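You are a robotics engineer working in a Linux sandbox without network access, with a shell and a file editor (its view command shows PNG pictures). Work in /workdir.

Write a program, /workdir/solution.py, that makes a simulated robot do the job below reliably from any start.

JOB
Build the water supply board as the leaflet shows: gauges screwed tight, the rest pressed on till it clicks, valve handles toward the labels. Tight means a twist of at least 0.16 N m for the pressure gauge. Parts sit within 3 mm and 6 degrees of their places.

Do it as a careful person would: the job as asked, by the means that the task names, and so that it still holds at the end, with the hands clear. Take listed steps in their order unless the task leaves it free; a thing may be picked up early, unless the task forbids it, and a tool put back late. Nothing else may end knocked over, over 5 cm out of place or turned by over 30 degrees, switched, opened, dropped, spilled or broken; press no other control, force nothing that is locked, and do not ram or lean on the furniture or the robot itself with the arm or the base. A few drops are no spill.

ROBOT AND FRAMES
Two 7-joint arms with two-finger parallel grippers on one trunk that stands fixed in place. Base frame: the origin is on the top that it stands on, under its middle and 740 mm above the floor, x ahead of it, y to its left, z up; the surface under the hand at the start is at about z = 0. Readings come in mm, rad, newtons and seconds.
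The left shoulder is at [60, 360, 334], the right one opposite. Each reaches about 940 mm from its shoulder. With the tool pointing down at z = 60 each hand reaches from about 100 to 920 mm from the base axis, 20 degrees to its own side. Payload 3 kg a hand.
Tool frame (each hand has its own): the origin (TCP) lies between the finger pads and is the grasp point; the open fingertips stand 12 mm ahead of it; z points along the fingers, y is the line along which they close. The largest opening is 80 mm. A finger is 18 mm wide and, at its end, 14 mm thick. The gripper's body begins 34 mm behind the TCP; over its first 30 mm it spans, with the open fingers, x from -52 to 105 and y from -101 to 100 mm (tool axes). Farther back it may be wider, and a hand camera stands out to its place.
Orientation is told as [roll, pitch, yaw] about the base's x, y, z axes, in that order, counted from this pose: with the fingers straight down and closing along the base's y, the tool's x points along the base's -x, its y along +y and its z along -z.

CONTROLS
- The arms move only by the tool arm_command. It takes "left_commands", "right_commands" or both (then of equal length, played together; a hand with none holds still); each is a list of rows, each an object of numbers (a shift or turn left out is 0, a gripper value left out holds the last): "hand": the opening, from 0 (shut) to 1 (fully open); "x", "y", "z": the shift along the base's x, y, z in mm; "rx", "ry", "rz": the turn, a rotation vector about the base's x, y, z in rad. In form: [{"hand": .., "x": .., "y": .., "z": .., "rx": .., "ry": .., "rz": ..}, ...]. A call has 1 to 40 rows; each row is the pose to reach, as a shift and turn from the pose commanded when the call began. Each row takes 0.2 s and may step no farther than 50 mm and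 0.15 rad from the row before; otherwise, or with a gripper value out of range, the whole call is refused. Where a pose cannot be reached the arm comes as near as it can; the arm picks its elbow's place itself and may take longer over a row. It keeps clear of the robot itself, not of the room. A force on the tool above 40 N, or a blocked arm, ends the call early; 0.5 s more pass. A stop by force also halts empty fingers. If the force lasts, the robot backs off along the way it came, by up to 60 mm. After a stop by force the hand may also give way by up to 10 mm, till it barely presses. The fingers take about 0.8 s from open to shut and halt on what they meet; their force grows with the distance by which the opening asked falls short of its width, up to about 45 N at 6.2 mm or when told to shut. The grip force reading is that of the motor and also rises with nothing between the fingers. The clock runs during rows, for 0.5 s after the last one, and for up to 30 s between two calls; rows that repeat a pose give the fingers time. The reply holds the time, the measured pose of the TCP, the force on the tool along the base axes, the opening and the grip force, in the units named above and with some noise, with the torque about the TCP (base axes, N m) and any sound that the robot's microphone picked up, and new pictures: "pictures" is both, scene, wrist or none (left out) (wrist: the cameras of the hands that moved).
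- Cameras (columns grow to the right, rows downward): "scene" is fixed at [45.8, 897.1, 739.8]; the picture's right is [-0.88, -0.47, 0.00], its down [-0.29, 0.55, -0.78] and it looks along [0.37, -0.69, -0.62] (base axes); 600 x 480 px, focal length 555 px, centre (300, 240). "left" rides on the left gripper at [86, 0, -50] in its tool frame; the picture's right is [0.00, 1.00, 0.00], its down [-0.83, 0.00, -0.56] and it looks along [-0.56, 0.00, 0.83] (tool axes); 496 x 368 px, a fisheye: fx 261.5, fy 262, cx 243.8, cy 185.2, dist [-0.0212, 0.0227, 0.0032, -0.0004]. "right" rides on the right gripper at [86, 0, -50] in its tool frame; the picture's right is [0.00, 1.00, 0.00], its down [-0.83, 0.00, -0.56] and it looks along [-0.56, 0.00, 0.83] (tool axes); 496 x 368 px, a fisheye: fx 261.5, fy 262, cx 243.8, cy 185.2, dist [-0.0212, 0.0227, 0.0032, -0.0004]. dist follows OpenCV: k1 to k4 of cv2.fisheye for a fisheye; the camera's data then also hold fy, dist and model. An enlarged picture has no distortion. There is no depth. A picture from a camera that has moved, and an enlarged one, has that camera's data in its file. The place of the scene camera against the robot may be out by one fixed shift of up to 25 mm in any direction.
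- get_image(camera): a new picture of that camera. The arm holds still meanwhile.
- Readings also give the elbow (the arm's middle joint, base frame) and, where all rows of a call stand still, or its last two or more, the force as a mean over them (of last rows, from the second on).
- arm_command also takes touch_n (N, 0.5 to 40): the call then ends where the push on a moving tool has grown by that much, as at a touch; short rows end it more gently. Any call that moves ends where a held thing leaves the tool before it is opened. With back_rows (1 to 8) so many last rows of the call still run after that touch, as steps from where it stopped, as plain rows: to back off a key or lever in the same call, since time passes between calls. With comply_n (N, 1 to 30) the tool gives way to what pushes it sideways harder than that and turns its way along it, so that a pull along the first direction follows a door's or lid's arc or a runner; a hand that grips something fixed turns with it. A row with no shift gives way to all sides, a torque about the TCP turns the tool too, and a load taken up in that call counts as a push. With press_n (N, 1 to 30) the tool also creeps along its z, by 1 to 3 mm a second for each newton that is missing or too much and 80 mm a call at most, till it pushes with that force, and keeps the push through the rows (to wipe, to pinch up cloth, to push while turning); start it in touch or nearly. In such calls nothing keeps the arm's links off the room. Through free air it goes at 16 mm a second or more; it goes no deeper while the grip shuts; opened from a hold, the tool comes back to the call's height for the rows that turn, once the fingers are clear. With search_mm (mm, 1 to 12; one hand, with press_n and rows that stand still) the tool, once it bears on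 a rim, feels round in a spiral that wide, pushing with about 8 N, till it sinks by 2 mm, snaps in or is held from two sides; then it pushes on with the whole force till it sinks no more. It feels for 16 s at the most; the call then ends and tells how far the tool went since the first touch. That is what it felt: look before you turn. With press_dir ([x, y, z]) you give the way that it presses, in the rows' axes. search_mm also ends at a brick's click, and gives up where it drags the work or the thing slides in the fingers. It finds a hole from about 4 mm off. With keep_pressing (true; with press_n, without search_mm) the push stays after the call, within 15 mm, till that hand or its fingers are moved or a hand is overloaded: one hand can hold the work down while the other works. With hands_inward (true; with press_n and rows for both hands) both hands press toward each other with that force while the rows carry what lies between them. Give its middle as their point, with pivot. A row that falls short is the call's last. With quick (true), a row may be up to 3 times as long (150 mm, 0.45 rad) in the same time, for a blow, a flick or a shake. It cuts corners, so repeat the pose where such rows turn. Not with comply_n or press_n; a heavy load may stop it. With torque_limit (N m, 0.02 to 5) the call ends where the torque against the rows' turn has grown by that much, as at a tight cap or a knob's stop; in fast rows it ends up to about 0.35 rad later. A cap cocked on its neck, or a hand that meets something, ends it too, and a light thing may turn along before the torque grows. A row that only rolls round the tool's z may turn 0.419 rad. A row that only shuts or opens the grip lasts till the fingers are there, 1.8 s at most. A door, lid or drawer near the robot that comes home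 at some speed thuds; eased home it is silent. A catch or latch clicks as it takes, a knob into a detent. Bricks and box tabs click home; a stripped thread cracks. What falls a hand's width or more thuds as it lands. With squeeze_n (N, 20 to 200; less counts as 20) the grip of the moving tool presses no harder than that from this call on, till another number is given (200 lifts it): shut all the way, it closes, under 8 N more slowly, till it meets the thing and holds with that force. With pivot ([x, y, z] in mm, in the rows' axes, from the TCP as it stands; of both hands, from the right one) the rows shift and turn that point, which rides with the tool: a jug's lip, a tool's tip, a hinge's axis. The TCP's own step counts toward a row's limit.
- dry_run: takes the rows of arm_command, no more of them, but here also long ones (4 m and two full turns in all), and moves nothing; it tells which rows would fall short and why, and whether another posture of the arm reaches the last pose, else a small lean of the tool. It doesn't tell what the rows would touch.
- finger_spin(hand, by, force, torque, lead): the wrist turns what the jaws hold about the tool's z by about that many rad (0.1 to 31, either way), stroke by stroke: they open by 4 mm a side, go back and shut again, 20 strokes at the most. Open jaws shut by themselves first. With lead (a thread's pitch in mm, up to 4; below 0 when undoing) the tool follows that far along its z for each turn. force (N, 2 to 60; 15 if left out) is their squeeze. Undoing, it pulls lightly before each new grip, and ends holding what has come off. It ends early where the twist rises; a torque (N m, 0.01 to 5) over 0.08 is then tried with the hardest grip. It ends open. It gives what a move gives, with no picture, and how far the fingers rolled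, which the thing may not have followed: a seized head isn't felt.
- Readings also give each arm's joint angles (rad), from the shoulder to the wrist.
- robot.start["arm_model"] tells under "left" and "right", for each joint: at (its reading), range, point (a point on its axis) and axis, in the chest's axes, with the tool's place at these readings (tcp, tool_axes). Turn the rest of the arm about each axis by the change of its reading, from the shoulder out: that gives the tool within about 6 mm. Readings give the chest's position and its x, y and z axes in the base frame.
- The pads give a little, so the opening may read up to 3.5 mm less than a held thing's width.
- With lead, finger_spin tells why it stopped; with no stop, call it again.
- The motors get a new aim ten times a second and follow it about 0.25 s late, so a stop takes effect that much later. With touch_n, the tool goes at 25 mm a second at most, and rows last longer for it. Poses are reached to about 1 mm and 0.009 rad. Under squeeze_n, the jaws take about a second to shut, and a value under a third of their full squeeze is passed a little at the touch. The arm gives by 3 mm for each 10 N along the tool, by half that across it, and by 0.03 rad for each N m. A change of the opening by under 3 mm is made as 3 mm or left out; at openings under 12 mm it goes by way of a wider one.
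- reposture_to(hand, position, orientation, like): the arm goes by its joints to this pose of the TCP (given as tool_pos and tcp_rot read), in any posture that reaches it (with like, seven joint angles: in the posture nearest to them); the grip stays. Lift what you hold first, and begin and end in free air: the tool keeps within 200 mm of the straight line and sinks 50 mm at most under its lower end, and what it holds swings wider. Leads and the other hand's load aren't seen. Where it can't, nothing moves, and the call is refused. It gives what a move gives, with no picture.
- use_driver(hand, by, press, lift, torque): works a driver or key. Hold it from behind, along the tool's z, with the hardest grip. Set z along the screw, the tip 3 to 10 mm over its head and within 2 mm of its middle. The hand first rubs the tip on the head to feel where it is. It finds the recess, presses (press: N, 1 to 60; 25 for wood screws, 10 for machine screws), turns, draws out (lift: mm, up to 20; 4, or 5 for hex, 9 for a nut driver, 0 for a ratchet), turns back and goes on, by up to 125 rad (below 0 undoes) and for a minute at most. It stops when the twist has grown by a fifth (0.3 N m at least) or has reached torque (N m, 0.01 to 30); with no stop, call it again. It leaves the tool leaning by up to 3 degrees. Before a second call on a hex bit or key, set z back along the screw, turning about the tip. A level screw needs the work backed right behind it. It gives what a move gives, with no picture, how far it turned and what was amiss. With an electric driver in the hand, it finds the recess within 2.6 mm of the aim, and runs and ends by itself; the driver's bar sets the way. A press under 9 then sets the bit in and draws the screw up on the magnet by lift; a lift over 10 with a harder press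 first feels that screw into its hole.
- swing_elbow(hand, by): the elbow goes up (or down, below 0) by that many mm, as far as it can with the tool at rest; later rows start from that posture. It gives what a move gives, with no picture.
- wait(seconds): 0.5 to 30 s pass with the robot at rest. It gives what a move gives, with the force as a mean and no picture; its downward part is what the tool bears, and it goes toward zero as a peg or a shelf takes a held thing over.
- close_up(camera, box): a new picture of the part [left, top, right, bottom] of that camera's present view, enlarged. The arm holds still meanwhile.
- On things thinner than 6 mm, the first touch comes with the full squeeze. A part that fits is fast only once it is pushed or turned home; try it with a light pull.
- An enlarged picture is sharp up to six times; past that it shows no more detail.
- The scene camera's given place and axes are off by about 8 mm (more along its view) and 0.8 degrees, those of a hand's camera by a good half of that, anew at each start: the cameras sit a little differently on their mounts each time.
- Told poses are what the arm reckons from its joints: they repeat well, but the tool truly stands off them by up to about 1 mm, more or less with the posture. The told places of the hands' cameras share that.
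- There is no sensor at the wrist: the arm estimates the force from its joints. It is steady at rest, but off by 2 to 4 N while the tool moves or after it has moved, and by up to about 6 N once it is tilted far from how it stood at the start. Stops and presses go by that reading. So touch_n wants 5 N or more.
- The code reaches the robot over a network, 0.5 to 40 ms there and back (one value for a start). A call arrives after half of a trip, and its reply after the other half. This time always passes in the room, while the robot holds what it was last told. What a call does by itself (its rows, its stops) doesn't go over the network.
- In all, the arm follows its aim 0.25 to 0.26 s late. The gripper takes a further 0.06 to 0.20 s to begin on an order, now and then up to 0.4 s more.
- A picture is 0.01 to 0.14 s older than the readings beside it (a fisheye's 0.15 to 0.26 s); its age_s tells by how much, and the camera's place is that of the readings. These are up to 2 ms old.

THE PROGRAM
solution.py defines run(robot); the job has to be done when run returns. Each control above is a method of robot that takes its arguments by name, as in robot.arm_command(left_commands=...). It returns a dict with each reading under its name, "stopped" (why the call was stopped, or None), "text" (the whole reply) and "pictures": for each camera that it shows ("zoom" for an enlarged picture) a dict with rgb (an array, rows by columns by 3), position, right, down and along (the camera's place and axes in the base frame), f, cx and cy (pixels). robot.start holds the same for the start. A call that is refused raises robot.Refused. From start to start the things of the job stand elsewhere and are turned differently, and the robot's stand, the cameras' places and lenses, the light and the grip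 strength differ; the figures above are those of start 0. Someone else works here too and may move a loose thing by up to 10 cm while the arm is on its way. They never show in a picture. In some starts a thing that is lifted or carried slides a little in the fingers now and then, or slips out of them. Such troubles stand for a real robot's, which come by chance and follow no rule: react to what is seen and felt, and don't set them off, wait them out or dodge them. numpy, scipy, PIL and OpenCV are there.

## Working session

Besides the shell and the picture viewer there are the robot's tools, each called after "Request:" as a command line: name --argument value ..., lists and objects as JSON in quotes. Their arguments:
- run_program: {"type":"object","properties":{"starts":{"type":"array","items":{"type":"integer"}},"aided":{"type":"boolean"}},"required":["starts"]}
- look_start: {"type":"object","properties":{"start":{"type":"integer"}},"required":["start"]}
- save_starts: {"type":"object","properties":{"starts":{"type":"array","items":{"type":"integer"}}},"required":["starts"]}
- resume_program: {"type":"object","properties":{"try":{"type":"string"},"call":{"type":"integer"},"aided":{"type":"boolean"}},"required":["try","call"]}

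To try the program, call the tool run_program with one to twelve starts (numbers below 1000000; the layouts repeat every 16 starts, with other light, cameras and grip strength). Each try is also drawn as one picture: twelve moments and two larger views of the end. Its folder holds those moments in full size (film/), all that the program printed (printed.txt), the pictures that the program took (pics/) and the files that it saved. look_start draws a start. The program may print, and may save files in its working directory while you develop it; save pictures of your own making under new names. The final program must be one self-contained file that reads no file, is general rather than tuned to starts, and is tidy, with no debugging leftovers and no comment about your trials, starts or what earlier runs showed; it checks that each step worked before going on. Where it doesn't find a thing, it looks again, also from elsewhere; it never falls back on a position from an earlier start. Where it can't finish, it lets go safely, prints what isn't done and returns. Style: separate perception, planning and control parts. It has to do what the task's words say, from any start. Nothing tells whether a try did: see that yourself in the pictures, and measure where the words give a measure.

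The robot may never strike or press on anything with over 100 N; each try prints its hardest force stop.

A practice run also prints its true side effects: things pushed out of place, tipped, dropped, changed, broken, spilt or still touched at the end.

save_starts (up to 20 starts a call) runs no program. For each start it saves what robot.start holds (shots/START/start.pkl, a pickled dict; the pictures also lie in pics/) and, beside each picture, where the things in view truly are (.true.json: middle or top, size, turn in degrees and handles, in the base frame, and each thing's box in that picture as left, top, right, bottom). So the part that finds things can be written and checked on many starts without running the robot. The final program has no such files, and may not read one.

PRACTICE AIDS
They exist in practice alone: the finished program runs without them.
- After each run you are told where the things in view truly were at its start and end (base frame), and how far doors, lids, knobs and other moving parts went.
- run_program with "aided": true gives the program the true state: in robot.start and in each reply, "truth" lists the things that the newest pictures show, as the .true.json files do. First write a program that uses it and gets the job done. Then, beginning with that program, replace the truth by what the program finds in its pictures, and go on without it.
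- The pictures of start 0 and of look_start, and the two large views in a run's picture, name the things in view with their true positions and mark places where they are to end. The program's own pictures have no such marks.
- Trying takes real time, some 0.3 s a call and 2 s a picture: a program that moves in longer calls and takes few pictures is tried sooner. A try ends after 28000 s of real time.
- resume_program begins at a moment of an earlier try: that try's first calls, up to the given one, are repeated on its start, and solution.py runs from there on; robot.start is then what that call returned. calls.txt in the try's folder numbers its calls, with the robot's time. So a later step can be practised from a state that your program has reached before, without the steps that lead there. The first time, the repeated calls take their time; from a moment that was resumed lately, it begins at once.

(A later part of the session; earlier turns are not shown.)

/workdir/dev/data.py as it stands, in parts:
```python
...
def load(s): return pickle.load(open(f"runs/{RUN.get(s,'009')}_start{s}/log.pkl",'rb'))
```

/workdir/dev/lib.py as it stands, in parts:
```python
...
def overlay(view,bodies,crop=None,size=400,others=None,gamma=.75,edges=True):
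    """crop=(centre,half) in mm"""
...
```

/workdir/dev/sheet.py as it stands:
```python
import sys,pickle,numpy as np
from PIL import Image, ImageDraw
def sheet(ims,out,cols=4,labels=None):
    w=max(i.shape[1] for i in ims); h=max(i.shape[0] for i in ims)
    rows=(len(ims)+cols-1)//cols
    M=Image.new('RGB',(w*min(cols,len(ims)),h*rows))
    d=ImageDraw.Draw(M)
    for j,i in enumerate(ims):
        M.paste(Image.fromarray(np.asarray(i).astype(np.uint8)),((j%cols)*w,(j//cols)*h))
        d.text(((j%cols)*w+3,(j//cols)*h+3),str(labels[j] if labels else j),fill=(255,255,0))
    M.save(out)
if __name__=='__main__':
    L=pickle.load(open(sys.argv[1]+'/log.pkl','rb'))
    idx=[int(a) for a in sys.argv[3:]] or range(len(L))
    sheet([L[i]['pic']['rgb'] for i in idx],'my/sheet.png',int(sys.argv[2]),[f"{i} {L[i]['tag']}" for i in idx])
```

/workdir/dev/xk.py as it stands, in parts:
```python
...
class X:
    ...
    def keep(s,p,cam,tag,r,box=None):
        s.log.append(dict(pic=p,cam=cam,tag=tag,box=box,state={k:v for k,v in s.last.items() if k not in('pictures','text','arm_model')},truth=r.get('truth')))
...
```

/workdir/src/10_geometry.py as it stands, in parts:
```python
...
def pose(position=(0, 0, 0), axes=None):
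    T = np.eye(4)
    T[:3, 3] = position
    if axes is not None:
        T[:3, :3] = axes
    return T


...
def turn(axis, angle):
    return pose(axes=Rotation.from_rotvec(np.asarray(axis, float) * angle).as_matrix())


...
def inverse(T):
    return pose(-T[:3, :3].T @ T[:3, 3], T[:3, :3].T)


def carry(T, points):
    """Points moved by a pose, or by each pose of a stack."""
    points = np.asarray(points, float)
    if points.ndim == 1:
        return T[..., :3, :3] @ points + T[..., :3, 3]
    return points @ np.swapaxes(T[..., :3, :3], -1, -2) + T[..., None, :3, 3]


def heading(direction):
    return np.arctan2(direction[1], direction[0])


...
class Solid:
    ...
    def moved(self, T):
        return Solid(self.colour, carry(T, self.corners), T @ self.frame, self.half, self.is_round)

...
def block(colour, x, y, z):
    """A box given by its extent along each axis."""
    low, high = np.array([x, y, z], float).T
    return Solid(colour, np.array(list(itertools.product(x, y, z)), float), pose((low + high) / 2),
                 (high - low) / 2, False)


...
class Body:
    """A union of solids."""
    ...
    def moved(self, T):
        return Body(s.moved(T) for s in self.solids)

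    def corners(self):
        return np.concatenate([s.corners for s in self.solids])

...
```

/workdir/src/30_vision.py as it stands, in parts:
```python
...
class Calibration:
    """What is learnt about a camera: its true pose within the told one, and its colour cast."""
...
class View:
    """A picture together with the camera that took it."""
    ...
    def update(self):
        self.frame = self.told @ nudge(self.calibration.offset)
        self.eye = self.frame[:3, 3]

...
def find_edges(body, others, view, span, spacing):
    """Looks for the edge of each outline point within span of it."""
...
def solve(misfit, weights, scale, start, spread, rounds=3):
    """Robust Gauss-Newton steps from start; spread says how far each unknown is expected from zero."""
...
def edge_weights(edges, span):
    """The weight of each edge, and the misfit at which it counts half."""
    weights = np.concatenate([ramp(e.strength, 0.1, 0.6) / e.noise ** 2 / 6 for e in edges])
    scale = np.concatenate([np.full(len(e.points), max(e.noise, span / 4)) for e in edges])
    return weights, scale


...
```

```bash
cd /workdir; cat src/30_vision.py src/35_perception.py
```

```text
# ======================================================================================================
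# Perception: pictures, colours and the fitting of models
# ======================================================================================================

@dataclass
class Calibration:
    """What is learnt about a camera: its true pose within the told one, and its colour cast."""
    offset: np.ndarray = field(default_factory=lambda: np.zeros(6))
    cast: np.ndarray = field(default_factory=lambda: np.zeros(3))


class View:
    """A picture together with the camera that took it."""

    def __init__(self, picture, calibration):
        self.rgb = np.ascontiguousarray(picture['rgb'])
        self.calibration = calibration
        u, _, vt = np.linalg.svd(np.array([picture['right'], picture['down'], picture['along']], float).T)
        self.told = pose(picture['position'], u @ vt)
        self.focal = np.array([picture['f'], picture.get('fy', picture['f'])], float)
        self.middle = np.array([picture['cx'], picture['cy']], float) - 0.5
        self.lens = picture.get('dist') if picture.get('model') == 'fisheye' else None
        self.size = np.array(self.rgb.shape[1::-1])
        self.level = np.log(np.median(self.rgb[::4, ::4, 1]) + 6.0)
        self.update()

    def update(self):
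        self.frame = self.told @ nudge(self.calibration.offset)
        self.eye = self.frame[:3, 3]

    def project(self, points):
        q = (points - self.eye) @ self.frame[:3, :3]
        if self.lens is None:
            return q[..., :2] / np.maximum(q[..., 2:], 1e-3) * self.focal + self.middle
        angle = np.minimum(np.arctan2(np.linalg.norm(q[..., :2], axis=-1), q[..., 2]), 1.6)
        radius = angle * np.polyval([*self.lens[::-1], 1], angle ** 2)
        return unit(q[..., :2]) * radius[..., None] * self.focal + self.middle

    def shows(self, points, border=2):
        uv = self.project(points)
        return ((uv >= border) & (uv <= self.size - 1 - border)).all(-1)

    def grain(self, point):
        """The size of a pixel at that point."""
        return np.linalg.norm(point - self.eye) / self.focal[0]

    def sample(self, points, blur=0.0):
        """The colours at a two-dimensional array of points, blurred by so many pixels."""
        uv = self.project(points).astype(np.float32)
        rgb = cv2.GaussianBlur(self.rgb, (0, 0), blur) if blur > 0.5 else self.rgb
        return cv2.remap(rgb, uv[..., 0], uv[..., 1], cv2.INTER_LINEAR, borderMode=cv2.BORDER_REPLICATE)

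    def colours(self, points, blur=0.0):
        return classify(self.sample(points, blur), self.calibration.cast, self.level)


def classify(rgb, cast, level):
    """How much each pixel looks like each material, from 0 to 1."""
    logs = np.log(rgb + np.float32(6)) - cast.astype(np.float32)
    red, yellow = logs[..., 0] - logs[..., 1], logs[..., 1] - logs[..., 2]
    light = logs[..., 1] - np.float32(level)
    glare = ramp(rgb[..., 0].astype(np.float32), 235, 252)
    plain = ramp(np.hypot(red, yellow), 0.45, 0.2)
    return {'brass': ramp(yellow - red + 0.15 * glare, 0.18, 0.42) * ramp(yellow + 0.3 * glare, 0.3, 0.5),
            'copper': ramp(red, 0.3, 0.45) * ramp(yellow, 0.12, 0.3) * ramp(yellow - red, 0.35, 0.15),
            'red': ramp(red - 0.8 * yellow, 0.2, 0.5),
            'blue': ramp(-red - yellow, 0.25, 0.55),
            'wood': ramp(red + yellow, 0.15, 0.35) * ramp(red + yellow, 0.95, 0.7),
            'black': ramp(light, -0.3, -1.2) * plain,
            'white': ramp(light, -0.1, 0.5) * plain,
            'paper': ramp(red + yellow, 0.42, 0.12)}


def outlines(body, eye, project):
    """The solids from far to near, boards first, each with the corners on its outline and their projections."""
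    found = []
    depth = np.linalg.norm(body.centres - eye, axis=1) + [1e4 * (s.colour == 'wood') for s in body.solids]
    for k in np.argsort(-depth):
        solid = body.solids[k]
        flat = project(solid.corners)
        hull = cv2.convexHull(flat.astype(np.float32), returnPoints=False)[:, 0]
        found.append((solid, solid.corners[hull], flat[hull]))
    return found


def outline_points(body, others, view, spacing):
    """Points on the visible colour edges of a body: place, outward direction, colours inside and outside."""
    ahead = body.centres.mean(0) - view.eye
    axes = axes_from(ahead, view.frame[:3, 0])

    def project(points):
        q = (points - view.eye) @ axes
        return q[:, :2] / np.maximum(q[:, 2:], 1.0) * np.linalg.norm(ahead)

    drawn = outlines(body + others, view.eye, project)
    own = {id(solid) for solid in body.solids}
    points, outward, owner = [], [], []
    for k, (solid, corners, flat) in enumerate(drawn):
        if id(solid) in own and solid.colour != 'grey':
            run = np.cumsum(np.linalg.norm(np.roll(flat, -1, 0) - flat, axis=1))
            marks = np.arange(spacing / 2, run[-1], spacing)
            side = np.searchsorted(run, marks)
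            part = (run[side] - marks) / np.diff(run, prepend=0)[side]
            start, end = corners[side], corners[(side + 1) % len(corners)]
            points.append(end + (start - end) * part[:, None])
            outward.append(unit(np.cross(end - start, points[-1] - view.eye)))
            owner += [k] * len(marks)
    points, outward, owner = np.concatenate(points), np.concatenate(outward), np.array(owner)
    probes = project(np.concatenate([points - 0.2 * outward, points + 0.7 * outward]))
    front = np.full(len(probes), -1)
    for k, (_, _, flat) in enumerate(drawn):
        sides = np.roll(flat, -1, 0) - flat
        normals = np.stack([sides[:, 1], -sides[:, 0]], 1)
        front[(probes @ normals.T <= (normals * flat).sum(1)).all(1)] = k
    inner, outer = front.reshape(2, -1)
    names = np.array([solid.colour for solid, _, _ in drawn] + [''])
    keep = (inner <= owner) & (outer < owner) & (names[outer] != names[owner]) & view.shows(points, 4)
    return points[keep], outward[keep], names[owner[keep]], names[outer[keep]]


@dataclass
class Edges:
    """Outline points of a model, and where a picture shows the matching edges."""
    view: View
    points: np.ndarray
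    pixels: np.ndarray
    normals: np.ndarray
    strength: np.ndarray
    noise: float

    def misfit(self, motion):
        """How far each point lies from its edge once the model has made this motion."""
        return ((self.view.project(carry(motion, self.points)) - self.pixels) * self.normals).sum(1)


def find_edges(body, others, view, span, spacing):
    """Looks for the edge of each outline point within span of it."""
    grain = view.grain(body.centres.mean(0))
    points, outward, inside, outside = outline_points(body, others, view, max(spacing, 1.5 * grain))
    if len(points) < 6:
        return None
    step, width = max(0.5 * grain, span / 12), 4
    count = int(np.ceil(span / step)) + 1
    offsets = np.arange(0.5 - count - width, count + width) * step
    seen = view.colours(points[:, None] + outward[:, None] * offsets[:, None], max(0.6, 0.6 * step / grain))
    profile = np.zeros((len(points), len(offsets)), np.float32)
    for colour, likeness in seen.items():
        profile[inside == colour] += likeness[inside == colour]
        profile[outside == colour] -= likeness[outside == colour]
    profile[np.isin(outside, list(seen))] /= 2
    kernel = np.array([[0.15, 0.25, 0.3, 0.3, -0.3, -0.3, -0.25, -0.15]], np.float32)
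    drop = cv2.filter2D(profile, -1, kernel)[:, width:width + 2 * count + 1]
    places = np.arange(-count, count + 1) * step
    best = np.argmax((drop * (1 - 0.3 * (places / places[-1]) ** 2))[:, 1:-1], 1) + 1
    before, peak, after = (drop[np.arange(len(best)), best + k] for k in (-1, 0, 1))
    between = np.clip(0.5 * (after - before) / np.maximum(2 * peak - before - after, 1e-3), -1, 1)
    edge = points + outward * (places[best] + between * step)[:, None]
    along = np.cross(outward, unit(points - view.eye))
    pixels = view.project(edge)
    tangent, across = view.project(edge + along) - pixels, view.project(edge + outward) - pixels
    normals = np.stack([tangent[:, 1], -tangent[:, 0]], 1)
    normals /= (normals * across).sum(1, keepdims=True)
    return Edges(view, points, pixels, normals, np.clip(peak, 0, 1), np.hypot(0.3, 0.5 * grain))


def solve(misfit, weights, scale, start, spread, rounds=3):
    """Robust Gauss-Newton steps from start; spread says how far each unknown is expected from zero."""
    x, deltas = start.copy(), np.diag(np.minimum(spread, 1.0) * 1e-3)
    slope = np.stack([(misfit(x + d) - misfit(x)) / d.sum() for d in deltas], 1)
    for _ in range(rounds):
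        residual = misfit(x)
        w = weights / (1 + (residual / scale) ** 2)
        x -= np.linalg.solve(slope.T * w @ slope + np.diag(spread ** -2.0),
                             slope.T @ (w * residual) + x / spread ** 2)
    return x


def edge_weights(edges, span):
    """The weight of each edge, and the misfit at which it counts half."""
    weights = np.concatenate([ramp(e.strength, 0.1, 0.6) / e.noise ** 2 / 6 for e in edges])
    scale = np.concatenate([np.full(len(e.points), max(e.noise, span / 4)) for e in edges])
    return weights, scale


def agreement(edges, motion):
    """The share of the outline that the picture confirms."""
    close = ramp(np.abs(edges.misfit(motion)), 3 * edges.noise + 0.3, edges.noise + 0.3)
    return float(np.mean(close * ramp(edges.strength, 0.1, 0.4)))


NOTHING = Body([])
FREE = (20, 20, 20, 0.5, 0.5, 0.5)


def fit_pose(body, T, views, others=lambda view: NOTHING, spread=FREE, spans=(6, 4, 2.5, 1.5, 1.5), axes=None):
    """Fits a body to the edges in the views, starting at pose T.

    spread is the leeway along and about the given axes (else the base's), about the body's middle.
    Returns the pose and, for each view, how well it agrees.
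    """
    pivot = pose(carry(T, body.centres.mean(0)), axes)
    spacing = max(1.5, np.ptp(body.corners(), axis=0).max() / 80)
    x, scores = np.zeros(6), [0.0] * len(views)
    to_pivot = inverse(pivot)
    for span in spans:
        moved = pivot @ nudge(x) @ to_pivot
        placed, back = body.moved(moved @ T), to_pivot @ inverse(moved)
        found = [find_edges(placed, others(view), view, span, spacing) for view in views]
        edges = [e for e in found if e]
        if not edges:
            break
        x = solve(lambda y: np.concatenate([e.misfit(pivot @ nudge(y) @ back) for e in edges]),
                  *edge_weights(edges, span), x, np.array(spread, float))
        scores = [agreement(e, pivot @ nudge(x) @ back) if e else 0.0 for e in found]
    return pivot @ nudge(x) @ to_pivot @ T, scores


class Plan:
    """A square of a level plane, as a grid on which pictures and models are compared."""

    def __init__(self, centre, half, step):
        self.centre, self.step, self.count = np.asarray(centre, float), step, int(np.ceil(half / step))
        ticks = np.arange(-self.count, self.count + 1) * step
        self.points = self.centre + np.stack([*np.meshgrid(ticks, ticks), np.zeros((len(ticks),) * 2)], -1)

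    def cell(self, points, eye):
        """Where the rays from the eye through the points meet the grid, in cells from its middle."""
        rays = points - eye
        hits = eye[:2] + rays[..., :2] * (self.centre[2] - eye[2]) / np.minimum(rays[..., 2:], -1.0)
        return (hits - self.centre[:2]) / self.step

    def draw(self, body, eye, palette, count=None):
        """A picture of a body on the grid, with a channel for each colour of the palette."""
        count = self.count if count is None else count
        canvas = np.zeros((2 * count + 1, 2 * count + 1, len(palette)), np.uint8)
        for solid, _, flat in outlines(body, eye, lambda points: self.cell(points, eye)):
            paint = [1 if solid.colour == colour or colour == 'any' else 0 for colour in palette]
            cv2.fillConvexPoly(canvas, np.round(np.clip(flat + count, -2000, 2000) * 16).astype(np.int32),
                               paint, shift=4)
        return canvas

    def colours(self, view):
        return view.colours(self.points, 0.4 * self.step / view.grain(self.centre))


# ======================================================================================================
# Perception: finding the board and the parts
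# ======================================================================================================

WOOD = np.array([0.19, 0.0, -0.26])
BARE_WOOD = np.stack(np.meshgrid(np.linspace(-30, -5, 12), np.linspace(-160, 160, 60), [BOARD_TOP]), -1)[:, :, 0]


def match(body, turns, plan, evidence, palette, heights=(0.0,)):
    """Tries a body in each orientation all over the plan.

    evidence holds, for each view, its eye and a picture on the plan that speaks for (above zero) or against
    each colour of the palette. heights are those tried for the body's lowest point.
    Returns (score, pose) for each orientation, best first; the score is an area.
    """
    corners = body.corners()
    middle = (corners.min(0) + corners.max(0)) / 2
    count = int(1.35 * np.linalg.norm(corners - middle, axis=1).max() / plan.step) + 2
    padded = [cv2.copyMakeBorder(e, *[count] * 4, cv2.BORDER_CONSTANT) for _, e in evidence]
    lookups, found = {}, []
    for orientation in turns:
        rest = round((carry(orientation, middle)[2] - carry(orientation, corners)[:, 2].min()) / 2) * 2
        centred = orientation @ pose(-middle)
        placed = body.moved(pose(plan.centre) @ centred)
        maps = [cv2.matchTemplate(picture, plan.draw(placed, eye, palette, count).astype(np.float32), cv2.TM_CCORR)
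                for (eye, _), picture in zip(evidence, padded)]
        best = (-np.inf, None)
        for height in heights:
            z = rest + height
            if z not in lookups:
                places = plan.points * (1, 1, 0) + z * UP
                lookups[z] = places, [(plan.cell(places, eye) + plan.count).astype(np.float32) for eye, _ in evidence]
            places, cells = lookups[z]
            total = sum(cv2.remap(m, c, None, cv2.INTER_LINEAR) for m, c in zip(maps, cells))
            _, score, _, (column, row) = cv2.minMaxLoc(total)
            score *= plan.step ** 2 / len(maps) * (1 - 0.001 * height)
            if score > best[0]:
                best = (score, pose(places[row, column]) @ centred)
        found.append(best)
    return sorted(found, key=lambda entry: -entry[0])


def find_board(view):
    """The rough pose of the board from its wood and its coloured labels, or None."""
    plan = Plan((330, 0, BOARD_TOP), 420, 4)
    seen, palette = plan.colours(view), ('wood', 'red', 'blue')
    evidence = np.stack([seen['wood'] - 0.5, 6 * seen['red'], 6 * seen['blue'] + seen['paper']], -1)
    evidence = (evidence * view.shows(plan.points)[..., None]).astype(np.float32)
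    turns = [turn(UP, yaw) for yaw in np.arange(-60, 61, 2) * DEG]
    score, T = match(BOARD_FACE + BOARD_FITTINGS, turns, plan, [(view.eye, evidence)], palette)[0]
    return shift(z=-T[2, 3]) @ T if score > 20000 else None


def calibrate(board, views):
    """Finds the board's pose and each camera's true pose and colour cast from views of the labels.

    Returns the pose and how well each view agrees with it.
    """
    cameras = list({id(view.calibration): view.calibration for view in views}.values())
    for camera in cameras:
        wood = [np.log(view.sample(carry(board, BARE_WOOD), 1.0) + 6.0).reshape(-1, 3)
                for view in views if view.calibration is camera]
        logs = np.concatenate(wood)
        camera.cast = np.median(logs - logs[:, 1:2], axis=0) - WOOD

    def placed(x):
        for camera, offset in zip(cameras, x[4:].reshape(-1, 6)):
            camera.offset = offset.copy()
        for view in views:
            view.update()
        return board @ pose(x[:3]) @ turn(UP, x[3])

    def misfit(x):
        motion = placed(x) @ back
        return np.concatenate([e.misfit(motion) for e in edges])

    spread = np.array([20, 20, 0.3, 0.1] + [5, 5, 10, 0.01, 0.01, 0.01] * len(cameras))
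    x = np.r_[np.zeros(4), np.concatenate([camera.offset for camera in cameras])]
    for span in (9, 7, 5, 3, 2, 1.5):
        back = inverse(placed(x))
        found = [find_edges(BOARD_FACE.moved(placed(x)), BOARD_FITTINGS.moved(placed(x)), view, span, 4)
                 for view in views]
        edges = [e for e in found if e]
        x = solve(misfit, *edge_weights(edges, span), x, spread)
    board = placed(x)
    return board, [agreement(e, board @ back) if e else 0.0 for e in found]
```

```bash
cd /workdir; cat dev/xk.py dev/x5.py dev/lib.py dev/data.py dev/t_cal.py
```

```text
import numpy as np, json, pickle, time, os
from scipy.spatial.transform import Rotation as Rot
R0=np.diag([-1.,1,-1])
def R_of(rpy): return Rot.from_euler('xyz',rpy).as_matrix()@R0
def rpy_of(R): return Rot.from_matrix(R@R0).as_euler('xyz')
def Rd(roll=0,pitch=0,yaw=0): return R_of(np.radians([roll,pitch,yaw]))
class X:
    def __init__(s,robot):
        s.r=robot; s.last=dict(robot.start); s.log=[]
    def upd(s,r):
        s.last.update({k:v for k,v in r.items() if k!='pictures'}); return r
    def pose(s,h): return np.array(s.last[h+'_tool_pos'],float),R_of(s.last[h+'_tcp_rot'])
    def rows(s,h,p,R=None,step=45,astep=0.13,grip=None):
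        p0,Ra=s.pose(h); R=Ra if R is None else R
        d=np.array(p,float)-p0; w=Rot.from_matrix(R@Ra.T).as_rotvec()
        n=max(1,int(np.ceil(max(np.linalg.norm(d)/step,np.linalg.norm(w)/astep))))
        rows=[dict(zip(['x','y','z','rx','ry','rz'],map(float,np.r_[d,w]*(i+1)/n))) for i in range(n)]
        if grip is not None:
            for r in rows: r['hand']=grip/80
        return rows
    def move(s,h,p,R=None,step=45,astep=0.13,grip=None,**k):
        rows=s.rows(h,p,R,step,astep,grip)
        while len(rows)>40:
            s.upd(s.r.arm_command(**{h+'_commands':rows[:40]},**k)); rows=s.rows(h,p,R,step,astep,grip)
        r=s.upd(s.r.arm_command(**{h+'_commands':rows},**k))
        e=np.array(r[h+'_tool_pos'])-p
        if r['stopped'] or np.linalg.norm(e)>2: print('move',h,np.round(p),'err',np.round(e,1),r['stopped'])
        return r
    def grip(s,h,w,**k):
        return s.upd(s.r.arm_command(**{h+'_commands':[{'hand':w/80}]},**k))
    def pic(s,cam,tag=''):
        r=s.upd(s.r.get_image(camera=cam)); p=r['pictures'][cam]; s.keep(p,cam,tag,r); return p
    def zoom(s,cam,box,tag=''):
        r=s.upd(s.r.close_up(camera=cam,box=[int(round(b)) for b in box])); p=r['pictures']['zoom']; s.keep(p,cam,tag,r,box); return p
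    def keep(s,p,cam,tag,r,box=None):
        s.log.append(dict(pic=p,cam=cam,tag=tag,box=box,state={k:v for k,v in s.last.items() if k not in('pictures','text','arm_model')},truth=r.get('truth')))
    def save(s): pickle.dump(s.log,open('log.pkl','wb'))
    def look(s,h,target,dist,pitch=0,yaw=0,roll=0):
        R=Rd(roll,pitch,yaw); cam=np.array(target)-dist*(R@np.array([-.562,0,.827]))
        return s.move(h,cam-R@np.array([86,0,-50.]),R)
    def zoomc(s,h,k,tag='',c=(244,185)):
        return s.zoom(h,[c[0]-248/k,c[1]-184/k,c[0]+248/k,c[1]+184/k],tag)
DH_A=(0,0,0,82.5,-82.5,0,88); DH_D=(334,0,316,0,384,0,0); DH_AL=np.radians([0,-90,90,90,-90,90,90])
QLO=np.array([-2.86234,-1.72788,-2.86234,0.10472,-2.86234,-0.57596,-3.64774]); QHI=np.array([2.86234,1.72788,2.86234,3.03687,2.86234,3.12414,2.07694])
SIDE={'left':-1,'right':1}
FL=np.diag([-1.,-1,1,1]); FL[2,3]=207.3
def link(i,t):
    t=np.asarray(t,float); ca,sa,c,s=np.cos(DH_AL[i]),np.sin(DH_AL[i]),np.cos(t),np.sin(t)
    T=np.zeros(t.shape+(4,4)); T[...,0,0]=c;T[...,0,1]=-s;T[...,0,3]=DH_A[i]
    T[...,1,0]=s*ca;T[...,1,1]=c*ca;T[...,1,2]=-sa;T[...,1,3]=-sa*DH_D[i]
    T[...,2,0]=s*sa;T[...,2,1]=c*sa;T[...,2,2]=ca;T[...,2,3]=ca*DH_D[i];T[...,3,3]=1
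    return T
def sgn(h): s=SIDE[h]; return np.array([s,1,s,-1,s,-1,s])
OFF=np.array([0,0,0,0,0,np.pi,0])
def base(h): T=np.eye(4); T[:3,3]=[60,-360*SIDE[h],0]; return T
def frames(h,q):
    t=np.asarray(q)*sgn(h)+OFF; T=np.broadcast_to(base(h),t.shape[:-1]+(4,4)); out=[T]
    for i in range(7): T=T@link(i,t[...,i]); out.append(T)
    out.append(T@FL); return np.stack(out,-3)
def ik(h,T,n=72):
    t7=np.linspace(QLO[6],QHI[6],n+2)[1:-1]*SIDE[h]
    T6=np.linalg.inv(base(h))@T@np.linalg.inv(FL)@np.linalg.inv(link(6,t7))
    s=np.einsum('nji,nj->ni',T6[:,:3,:3],[0,0,334.]-T6[:,:3,3])
    l1,l2=np.hypot(316,82.5),np.hypot(384,82.5)
    with np.errstate(invalid='ignore'):
        t4=np.arccos((l1**2+l2**2-(s**2).sum(1))/(2*l1*l2))+np.arctan2(316,82.5)+np.arctan2(384,82.5)-2*np.pi
        s5=np.einsum('nij,j->ni',np.linalg.inv(link(3,np.nan_to_num(t4))@link(4,0.)),[0,0,-316.,1])
        b=np.arcsin(s5[:,2]/np.hypot(s[:,0],s[:,1]))
    out=[]
    for t6 in (b-np.arctan2(s[:,1],s[:,0]),np.pi-b-np.arctan2(s[:,1],s[:,0])):
        v=np.einsum('nij,nj->ni',link(5,t6)[:,:3,:3],s)
        t5=np.arctan2(s5[:,1],s5[:,0])-np.arctan2(v[:,1],v[:,0])
        R=T6[:,:3,:3]@(link(3,t4)@link(4,t5)@link(5,t6))[:,:3,:3].transpose(0,2,1)
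        for k in (1,-1):
            out.append(np.stack([np.arctan2(k*R[:,1,2],k*R[:,0,2]),k*np.arccos(np.clip(R[:,2,2],-1,1)),np.arctan2(k*R[:,2,1],-k*R[:,2,0]),t4,t5,t6,t7],1))
    q=(np.concatenate(out)-OFF)*sgn(h); q=(q-QLO)%(2*np.pi)+QLO
    return q[np.all(q<=QHI,1)]
def TT(p,R): T=np.eye(4);T[:3,:3]=R;T[:3,3]=p;return T
def best_q(h,p,R):
    q=ik(h,TT(p,R))
    if not len(q): return None
    m=np.minimum(q-QLO,QHI-q)
    c=(1/(m+0.05)).sum(1)*0.2+0.3*q[:,2]**2+0.1*q[:,4]**2
    return q[np.argmin(c)]
def repost(x,h,p,R,q=None):
    q=best_q(h,p,R) if q is None else q
    if q is None: print('no ik',p); return None
    t0=x.last['time_s']
    try: r=x.upd(x.r.reposture_to(hand=h,position=[float(a) for a in p],orientation=[float(a) for a in rpy_of(R)],like=[float(a) for a in q]))
    except x.r.Refused as e: print('refused',h,np.round(p),e); return None
    print('repost',h,np.round(p),'dt',round(r['time_s']-t0,1),'err',np.round(np.array(r[h+'_tool_pos'])-p,1),np.round(Rot.from_matrix(R_of(r[h+'_tcp_rot'])@R.T).magnitude(),3),'q',np.round(q,2),'dq',np.round(np.array(r[h+'_joint angles'])-q,2),r['stopped'])
    return r
def campose(target,dist,pitch=0,yaw=0,roll=0):
    R=Rd(roll,pitch,yaw); cam=np.array(target)-dist*(R@np.array([-.562,0,.827]))
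    return cam-R@np.array([86,0,-50.]),R
import cv2
class View:
    def __init__(s,p,corr=None):
        s.p=p; s.rgb=p['rgb']; s.R0=np.array([p['right'],p['down'],p['along']],float); s.C0=np.array(p['position'],float)
        u,_,vt=np.linalg.svd(s.R0); s.R0=u@vt
        s.f=np.array([p['f'],p.get('fy',p['f'])]); s.c=np.array([p['cx'],p['cy']])-0.5; s.k=p.get('dist') if p.get('model')=='fisheye' else None
        s.set(np.zeros(6) if corr is None else corr)
    def set(s,c):
        s.R=Rot.from_rotvec(c[3:6]).as_matrix()@s.R0; s.C=s.C0+c[:3]@s.R0; return s
    def proj(s,P):
        q=(np.asarray(P,float)-s.C)@s.R.T
        if s.k is None: return q[...,:2]/q[...,2:]*s.f+s.c
        r=np.linalg.norm(q[...,:2],axis=-1)+1e-9; t=np.arctan2(r,q[...,2]); k=s.k
        td=t*(1+k[0]*t**2+k[1]*t**4+k[2]*t**6+k[3]*t**8)
        return q[...,:2]*(td/r)[...,None]*s.f+s.c
    def ray(s,uv):
        m=(np.asarray(uv,float)-s.c)/s.f
        if s.k is None: d=np.concatenate([m,np.ones(m.shape[:-1]+(1,))],-1)
        else:
            td=np.linalg.norm(m,axis=-1)+1e-9; t=td.copy(); k=s.k
            for _ in range(8): t=td/(1+k[0]*t**2+k[1]*t**4+k[2]*t**6+k[3]*t**8)
            d=np.concatenate([m*(np.sin(t)/td)[...,None],np.cos(t)[...,None]],-1)
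        d=d@s.R; return d/np.linalg.norm(d,axis=-1,keepdims=True)
    def at_z(s,uv,z):
        d=s.ray(uv); return s.C+d*((z-s.C[2])/d[...,2])[...,None]
    def plane(s,o,ex,ey,nx,ny):
        g=np.stack(np.meshgrid(np.arange(nx),np.arange(ny)),-1)
        P=np.asarray(o)+g[...,:1]*np.asarray(ex)+g[...,1:]*np.asarray(ey); uv=s.proj(P).astype(np.float32)
        return cv2.remap(s.rgb,uv[...,0],uv[...,1],cv2.INTER_LINEAR)
def tri(vs,uvs):
    A=np.zeros((3,3));b=np.zeros(3)
    for v,uv in zip(vs,uvs):
        d=v.ray(np.array(uv,float)); M=np.eye(3)-np.outer(d,d); A+=M; b+=M@v.C
    return np.linalg.solve(A,b)
def zoom_at(x,h,P,half,tag='',corr=None):
    p,R=x.pose(h)
    pic=dict(rgb=None,position=p+R@[86,0,-50.],right=R[:,1],down=R@[-.827,0,-.562],along=R@[-.562,0,.827],f=262,cx=244,cy=185,model='fisheye',dist=[-0.0212,0.0227,0.0032,-0.0004])
    v=View(pic,corr); c=v.proj(np.array(P,float)); r=262*half/np.linalg.norm(np.array(P)-v.C)
    return x.zoom(h,[max(0,c[0]-r),max(0,c[1]-r),min(496,c[0]+r),min(368,c[1]+r)],tag)
def dry(x,h,poses):
    p0,Ra=x.pose(h)
    rows=[dict(zip(['x','y','z','rx','ry','rz'],map(float,np.r_[np.array(p)-p0,Rot.from_matrix(R@Ra.T).as_rotvec()]))) for p,R in poses]
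    try: return x.r.dry_run(**{h+'_commands':rows})
    except x.r.Refused as e: return {'text':'REFUSED '+str(e)}
def frame_zx(z,xx):
    z=np.array(z,float);z/=np.linalg.norm(z);xx=np.array(xx,float);xx=xx-z*(xx@z);xx/=np.linalg.norm(xx)
    return np.stack([xx,np.cross(z,xx),z],1)
def show(tag,r,h):
    extra={k:v for k,v in r.items() if not k.startswith(('left_','right_','chest','arm_model','pictures','truth','text','time_s','stopped','right joints','left joints','stops so'))}
    print(tag,'t',r['time_s'],'p',r[h+'_tool_pos'],'rot',r[h+'_tcp_rot'],'F',r[h+'_force'],'M',r[h+'_moment'],'w',r[h+'_grip_width'],r[h+'_finger_force'],'stop',r['stopped'] and r['stopped'][:150],extra)
def cmd(x,h,rows,**k): return x.upd(x.r.arm_command(**{h+'_commands':rows},**k))
def tru(x,key):
    r=x.r.get_image(camera='scene'); print([(t['name'],t['centre'],t['yaw'],t['tilt']) for t in r['truth'] if key in t['name']])
def jmove(x,h,q,step=0.9):
    q0=np.array(x.last[h+'_joint angles']); n=int(np.ceil(np.abs(q-q0).max()/step))
    for i in range(1,n+1):
        qi=q0+(q-q0)*i/n; T=frames(h,qi)[-1]
        if repost(x,h,T[:3,3],T[:3,:3],qi) is None: return False
    return True
def run(robot):
    x=X(robot); t0=time.time()
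    import io,contextlib
    def rp(h,p,R):
        b=io.StringIO()
        with contextlib.redirect_stdout(b): r=repost(x,h,p,R)
        if r is None: print(b.getvalue().strip())
        return r
    def park(h): rp(h,[330,-640*SIDE[h],420],Rd(0,0,-45*SIDE[h]))
    for h in SIDE:
        p,R=x.pose(h); x.move(h,[min(p[0],480),p[1],400])
    park('right'); park('left'); x.pic('scene','s')
    for h in SIDE:
        m=-SIDE[h]
        for (tg,d,pitch,yaw) in (([330,0,18],400,28,0),([330,0,18],300,0,0),([330,40,18],330,10,-80),([330,-20,18],330,15,80),([310,0,18],400,10,-170)):
            p,R=campose(np.array(tg)*[1,m,1],d,pitch,yaw*m)
            if rp(h,p,R): x.pic(h,'cal'); x.zoomc(h,1.7,'cal')
        for (tg,d,pitch,yaw) in (([100,130,0],450,15,-160),([490,50,0],450,20,0),([380,340,0],450,25,0),([590,400,0],450,12,0),([250,400,0],480,8,-170),([170,580,0],450,18,100)):
            p,R=campose(np.array(tg)*[1,m,1],d,pitch,yaw*m)
            if not rp(h,p,R): continue
            pic=x.pic(h,'survey'); v=View(pic)
            for t in x.log[-1]['truth'] or []:
                if 'leaflet' in t['name'] or 'peg' in t['name'] or 'panel' in t['name']: continue
                P=np.array(t['centre']); c=v.proj(P); d=np.linalg.norm(P-v.C); r=262*(190 if 'header' in t['name'] else 65)/d
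                if d<600 and 40<c[0]<456 and 30<c[1]<300:
                    x.zoom(h,[max(0,c[0]-r),max(0,c[1]-r),min(496,c[0]+r),min(368,c[1]+r)],t['name']); x.log[-1]['thing']=t
        park(h)
    x.save()
import glob,sys,pickle,time
sys.path.insert(0,'/workdir/dev')
for _f in sorted(glob.glob('/workdir/src/*.py')): exec(compile(open(_f).read(),_f,'exec'))
from data import load
from sheet import sheet
np.set_printoptions(precision=2,suppress=True,linewidth=160)
def overlay(view,bodies,crop=None,size=400,others=None,gamma=.75,edges=True):
    """crop=(centre,half) in mm"""
    if crop is None: lo=np.zeros(2); k=size/view.size.max()
    else:
        r=crop[1]/view.grain(crop[0]); lo=view.project(np.array(crop[0],float))-r; k=size/(2*r)
    im=cv2.warpAffine(view.rgb,np.array([[k,0,-lo[0]*k],[0,k,-lo[1]*k]]),(size,size),flags=cv2.INTER_CUBIC)
    im=np.ascontiguousarray((255*(im/255.)**gamma).astype(np.uint8))
    for b in bodies:
        try: P=outline_points(b,others or NOTHING,view,max(.5,4*view.grain(b.centres.mean(0))/k))[0]
        except ValueError: continue
        for u,v in (view.project(P)-lo)*k: cv2.circle(im,(int(u*16),int(v*16)),12,(0,255,0),-1,shift=4)
    return im
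import pickle,glob,numpy as np
RUN={0:'008',5:'008',14:'010',15:'010'}
def load(s): return pickle.load(open(f"runs/{RUN.get(s,'009')}_start{s}/log.pkl",'rb'))
exec(open('/workdir/dev/lib.py').read())
out={}
for s in range(16):
    L=load(s); cal={h:Calibration() for h in('left','right')}; t0=time.time()
    V=[View(e['pic'],cal[e['cam']]) for e in L if e['tag']=='cal']
    B0=find_board(V[0]); t1=time.time()
    B,sc=calibrate(B0,V[1::2])
    print(s,B0[:3,3],B[:3,3],round(heading(B[:3,0])/DEG,2),[(c.offset*[1,1,1,57.3,57.3,57.3]).round(1) for c in cal.values()],round(min(sc),2),round(np.mean(sc),2),round(t1-t0,1),round(time.time()-t1,1))
    out[s]=(B,{h:(c.offset,c.cast) for h,c in cal.items()})
pickle.dump(out,open('/workdir/my/cal.pkl','wb'))
```

View /workdir/start0/pics/000_scene.png

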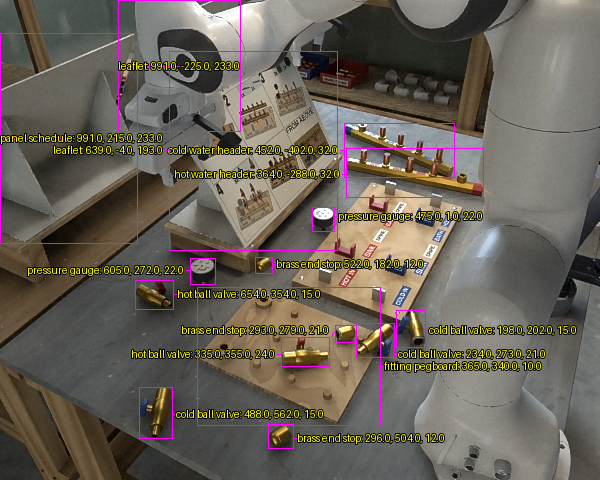

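```bash
cd /workdir; cat dev/sheet.py; cat > dev/t_b1.py <<'E'
exec(open('/workdir/dev/lib.py').read())
C=pickle.load(open('my/cal.pkl','rb'))
s=7
L=load(s); B,cc=C[s]; cal={h:Calibration(*cc[h]) for h in cc}
V=[View(e['pic'],cal[e['cam']]) for e in L if e['tag']=='cal'][1::2]
ims=[overlay(v,[BOARD_FACE.moved(B)],size=900,others=BOARD_FITTINGS.moved(B)) for v in (V[1],V[2])]
cv2.imwrite('my/o.png',np.hstack(ims)[...,::-1])
print([ (v.size,v.focal,v.middle) for v in V[:2]])
E
python dev/t_b1.py
```

```text
import sys,pickle,numpy as np
from PIL import Image, ImageDraw
def sheet(ims,out,cols=4,labels=None):
    w=max(i.shape[1] for i in ims); h=max(i.shape[0] for i in ims)
    rows=(len(ims)+cols-1)//cols
    M=Image.new('RGB',(w*min(cols,len(ims)),h*rows))
    d=ImageDraw.Draw(M)
    for j,i in enumerate(ims):
        M.paste(Image.fromarray(np.asarray(i).astype(np.uint8)),((j%cols)*w,(j//cols)*h))
        d.text(((j%cols)*w+3,(j//cols)*h+3),str(labels[j] if labels else j),fill=(255,255,0))
    M.save(out)
if __name__=='__main__':
    L=pickle.load(open(sys.argv[1]+'/log.pkl','rb'))
    idx=[int(a) for a in sys.argv[3:]] or range(len(L))
    sheet([L[i]['pic']['rgb'] for i in idx],'my/sheet.png',int(sys.argv[2]),[f"{i} {L[i]['tag']}" for i in idx])
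[(array([496, 496]), array([368., 368.]), array([246.8, 247.6])), (array([496, 496]), array([368., 368.]), array([246.8, 247.6]))]
```

View /workdir/my/o.png

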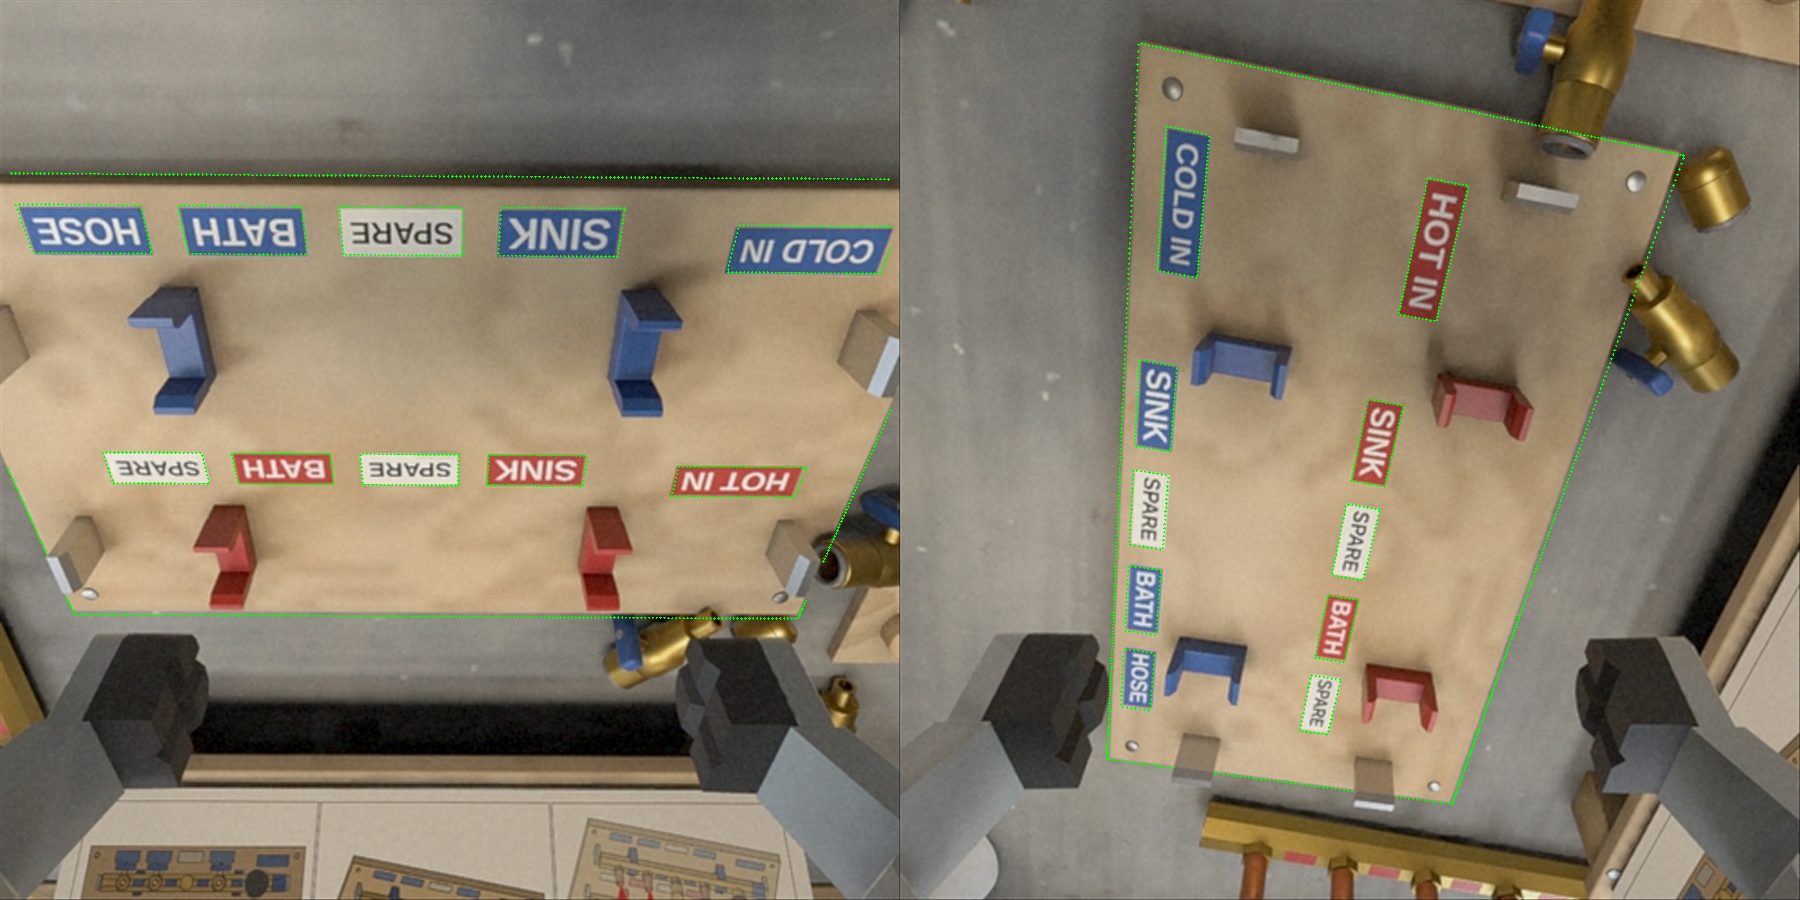

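```bash
cd /workdir; cat > dev/t_b2.py <<'E'
exec(open('/workdir/dev/lib.py').read())
C=pickle.load(open('my/cal.pkl','rb'))
rects=[['wood',-115,112,-203,203]]+[[s.colour,*s.corners[:,0][[0,-1]],*s.corners[:,1][[0,-1]]] for s in BOARD_FACE.solids[1:]]
G=np.array([r[1:] for r in rects],float); cols=[r[0] for r in rects]; Z=np.array([18.,18.3])
def body(): return Body([block(c,g[:2],g[2:],(Z[min(k,1)]-.02,Z[min(k,1)])) for k,(c,g) in enumerate(zip(cols,G))])
data={}
for s in range(16):
    L=load(s); B,cc=C[s]; cal={h:Calibration(*cc[h]) for h in cc}
    V=[View(e['pic'],cal[e['cam']]) for e in L if e['tag']=='cal'][1::2]
    data[s]=[B,list(cal.values()),V,np.r_[np.zeros(4),cal['left'].offset,cal['right'].offset]]; del L
spread=np.array([20,20,0.01,0.1]+[5,5,10,.01,.01,.01]*2)
for it,span in enumerate((3,2,2,1.5,1.5,1.5)):
    H=np.zeros((46,46)); b=np.zeros(46); keep={}; allr=[]
    for s,(B,cams,V,x) in data.items():
        def placed(x):
            for c,o in zip(cams,x[4:].reshape(-1,6)): c.offset=o.copy()
            for v in V: v.update()
            return B@pose(x[:3])@turn(UP,x[3])
        T=placed(x); back=inverse(T)
        E=[e for e in (find_edges(body().moved(T),BOARD_FITTINGS.moved(T),v,span,3) for v in V) if e]
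        def misfit(x):
            m=placed(x)@back; return np.concatenate([e.misfit(m) for e in E])
        r=misfit(x); d=np.minimum(spread,1)*1e-3
        J=np.stack([(misfit(x+np.eye(16)[i]*d[i])-r)/d[i] for i in range(16)],1); placed(x)
        P=carry(back,np.concatenate([e.points for e in E]))
        D=np.stack([(np.concatenate([e.misfit(T@pose(a*.01)@back) for e in E])-r)/.01 for a in np.eye(3)],1)
        dist=np.stack([np.hypot(P[:,0,None]-G[:,j],np.maximum(0,np.maximum(G[:,2]-P[:,1,None],P[:,1,None]-G[:,3]))) if j<2 else np.hypot(P[:,1,None]-G[:,j],np.maximum(0,np.maximum(G[:,0]-P[:,0,None],P[:,0,None]-G[:,1]))) for j in range(4)],-1).reshape(len(P),-1)
        k=dist.argmin(1); K=np.zeros((len(P),46)); K[np.arange(len(P)),k]=np.where(k%4<2,D[:,0],D[:,1]); K[np.arange(len(P)),44+(k>3)]=D[:,2]
        w,sc=edge_weights(E,span); w=w/(1+(r/sc)**2)
        A=J.T*w@J+np.diag(spread**-2.); a=J.T@(w*r)+x/spread**2; M=J.T*w@K; Ai=np.linalg.inv(A)
        H+=K.T*w@K-M.T@Ai@M; b+=K.T@(w*r)-M.T@Ai@a; keep[s]=(Ai,a,M); allr.append(np.sqrt((w*r*r).sum()/w.sum()))
    dg=-np.linalg.solve(H+np.eye(46)*1.,b); G+=dg[:44].reshape(-1,4); Z+=dg[44:]
    for s,(Ai,a,M) in keep.items(): data[s][3]-=Ai@(a+M@dg)
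    print(it,np.mean(allr),Z,np.abs(dg).max())
for c,g in zip(cols,G): print(c,g,g[:2].mean().round(2),g[2:].mean().round(2),np.diff(g)[[0,2]])
for s,(B,cams,V,x) in data.items():
    T=B@pose(x[:3])@turn(UP,x[3]); print(s,T[:3,3],round(heading(T[:3,0])/DEG,2),[(o*[1,1,1,57.3,57.3,57.3]).round(1) for o in x[4:].reshape(2,6)])
E
time python dev/t_b2.py
```

```text
0 0.7244834764380079 [17.33 18.59] 2.376143915069191
1 0.4733473544936041 [17.09 18.69] 0.7752275915836083
2 0.448169592451551 [16.93 18.76] 0.36871683662927823
3 0.4301886925226112 [16.86 18.8 ] 0.19069158759523638
4 0.42877765037369264 [16.8  18.84] 0.10968732149890603
5 0.42827261843363384 [16.76 18.87] 0.07626319044489491
wood [-117.57  115.23 -206.31  206.82] -1.17 0.26 [232.81 413.13]
red [ 4.25 21.7  25.26 70.57] 12.98 47.92 [17.45 45.31]
paper [  3.97  22.2  -35.24  10.86] 13.09 -12.19 [18.23 46.09]
red [  4.38  21.99 -95.   -49.48] 13.19 -72.24 [17.6  45.52]
paper [   3.99   22.13 -155.67 -109.36] 13.06 -132.51 [18.14 46.32]
blue [-108.43  -90.6    25.13   70.85] -99.52 47.99 [17.83 45.72]
paper [-108.56  -89.79  -35.68   11.01] -99.18 -12.34 [18.77 46.69]
blue [-108.21  -90.61  -95.25  -49.42] -99.41 -72.34 [17.6  45.83]
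blue [-108.    -90.62 -155.48 -109.53] -99.31 -132.51 [17.38 45.96]
red [ 10.2   27.68 115.26 174.83] 18.94 145.05 [17.48 59.57]
blue [-102.27  -84.61  115.2   175.18] -93.44 145.19 [17.66 59.98]
0 [331.3   -4.09   0.38] -0.67 [array([-0.9, -2.9,  9. , -0. , -0. ,  0.7]), array([-1.1,  1. , -5.1,  0.5, -0.3,  0.4])]
1 [ 331.13 -103.65    0.66] -0.15 [array([ 3. ,  4.4, -0.6,  1.2, -0.1, -0.3]), array([ 0.3, -4.6,  6. ,  0.1, -0.2,  0.1])]
2 [ 279.51 -154.19   -0.24] -0.6 [array([ 4. , -0.4, -0. , -0.2, -0. ,  0.5]), array([-2. ,  3.8, -8.5, -0.1, -0.5,  0.3])]
3 [ 330.59 -105.2     0.63] -0.31 [array([ 0.2,  2.8,  5.6,  0.1, -0. ,  0.4]), array([ 5.2,  3.8, -8.8,  0.4, -0.2,  0.3])]
4 [ 331.24 -104.87    0.24] -0.03 [array([-3.1,  4.3,  0.1,  0.9, -0.8, -0.3]), array([ 0.2,  1.7, -2.3,  0. ,  0.4,  0.3])]
5 [330.86  95.22   0.1 ] -0.08 [array([-2.5,  4.8, -3.4,  0.1,  0.6, -0.2]), array([ 1.9,  6.9, -3. ,  0.4, -0.3, -0.1])]
6 [ 331.06 -105.49    0.45] 0.06 [array([ 7.9, -0.2,  2.4,  0. , -0.3, -0.1]), array([ 3.3,  2.2, -0.8,  0.4, -0.2, -0.6])]
7 [331.24  -5.07   0.38] 0.36 [array([ -0.8,   3.4, -15.1,   0.1,   0.2,  -0.8]), array([ 2.2, -0.3,  7.9,  0.4,  0. , -0.3])]
8 [331.38  45.05   0.24] -0.41 [array([ 0.8,  4.9,  3.2, -0.1,  0.1,  0.1]), array([ 5.5,  0.4,  0.4,  0.6, -0.1,  0.3])]
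9 [ 331.11 -104.21   -0.11] 0.17 [array([-3.5,  2. ,  6.5,  0.5,  0. , -0.2]), array([2.5, 6.7, 3.1, 0. , 0.4, 0.1])]
10 [ 279.43 -154.33    0.  ] -0.66 [array([-1.8, -1.6,  7.2, -0.2, -0.4,  0.8]), array([ 7.1,  2.9,  5.3, -0. , -0.7,  0.6])]
11 [330.21  -4.72  -0.07] 0.22 [array([-1.6,  5.1,  5.8, -0.5, -0.1, -0.1]), array([-0.2,  0.1, -7.5,  0.1, -0.2,  0.1])]
12 [330.72  94.93   0.09] -0.34 [array([-1.2,  2.2, -3.8,  0.3, -0.1, -0.3]), array([ 0.4, -0.7,  5.4, -0.2, -0.2,  0.4])]
13 [ 330.54 -105.06   -0.03] -0.53 [array([ 1.4,  1.7,  1.6,  0.6, -0.1,  0.6]), array([ 3.4,  5.4,  7.8,  0.4, -0.4, -0.3])]
14 [ 331.43 -104.9     0.4 ] 0.0 [array([ 0.6, -2.1, -4.7,  0.1,  0.5,  0. ]), array([-1. , -0.5, -2.5, -0.1,  0.1, -0.1])]
15 [330.77 -54.77  -0.05] -0.87 [array([ 6.1, -3.3,  6.6, -0.6, -0.1,  0.5]), array([  5. ,   2.3, -12.8,  -0.1,  -0.4,   0.6])]
real	0m13.211s
user	0m20.763s
sys	0m1.132s
```

```bash
cd /workdir; cat > dev/t_b3.py <<'E'
exec(open('/workdir/dev/lib.py').read())
ims=[]
for s,i in ((7,2),(3,12),(12,4)):
    L=load(s); e=[e for e in L if e['tag']=='cal'][i|1]
    im=e['pic']['rgb'][336:496]
    im=cv2.resize(im,None,fx=3.5,fy=3.5,interpolation=cv2.INTER_CUBIC); ims.append((255*(im/255.)**.6).astype(np.uint8))
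cv2.imwrite('my/o.png',np.vstack(ims[:2])[...,::-1])
import collections
T=collections.defaultdict(list)
for s in range(16):
    seen={}
    for e in load(s):
        for t in e['truth'] or []: seen[(t['name'],tuple(np.round(np.array(t['centre'])/8)))]=t
    for t in seen.values(): T[t['name']].append((round(t['tilt']),round(t['centre'][2])))
    if s==0: print(t)
for k,v in T.items():
    if 'leaf' not in k and 'panel' not in k: print(k,sorted(collections.Counter(v).items()))
E
python dev/t_b3.py
```

```text
{'name': 'fitting pegboard', 'centre': [365.0, 340.0, 10.0], 'size': [200.0, 266.0, 20.0], 'yaw': -90.0, 'tilt': 0, 'foot_top_z': [0.0, 21.0]}
cold water header [((0, 32), 15)]
hot water header [((0, 32), 15)]
pressure gauge [((0, 22), 22), ((0, 31), 3), ((40, 20), 1), ((91, 24), 4)]
cold ball valve [((74, 22), 1), ((80, 19), 1), ((80, 20), 1), ((80, 29), 1), ((83, 24), 1), ((87, 25), 1), ((88, 16), 1), ((94, 15), 20), ((94, 17), 1), ((94, 18), 1), ((94, 21), 4), ((94, 24), 8), ((101, 23), 2), ((111, 19), 1), ((112, 20), 1)]
hot ball valve [((75, 22), 1), ((80, 25), 1), ((87, 25), 1), ((91, 29), 1), ((94, 15), 15), ((94, 17), 1), ((94, 21), 1), ((94, 24), 5), ((101, 26), 1), ((104, 17), 1), ((109, 19), 1), ((114, 21), 1)]
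brass end stop [((90, 12), 32), ((90, 21), 12), ((130, 17), 1)]
fitting pegboard [((0, 10), 15)]
```

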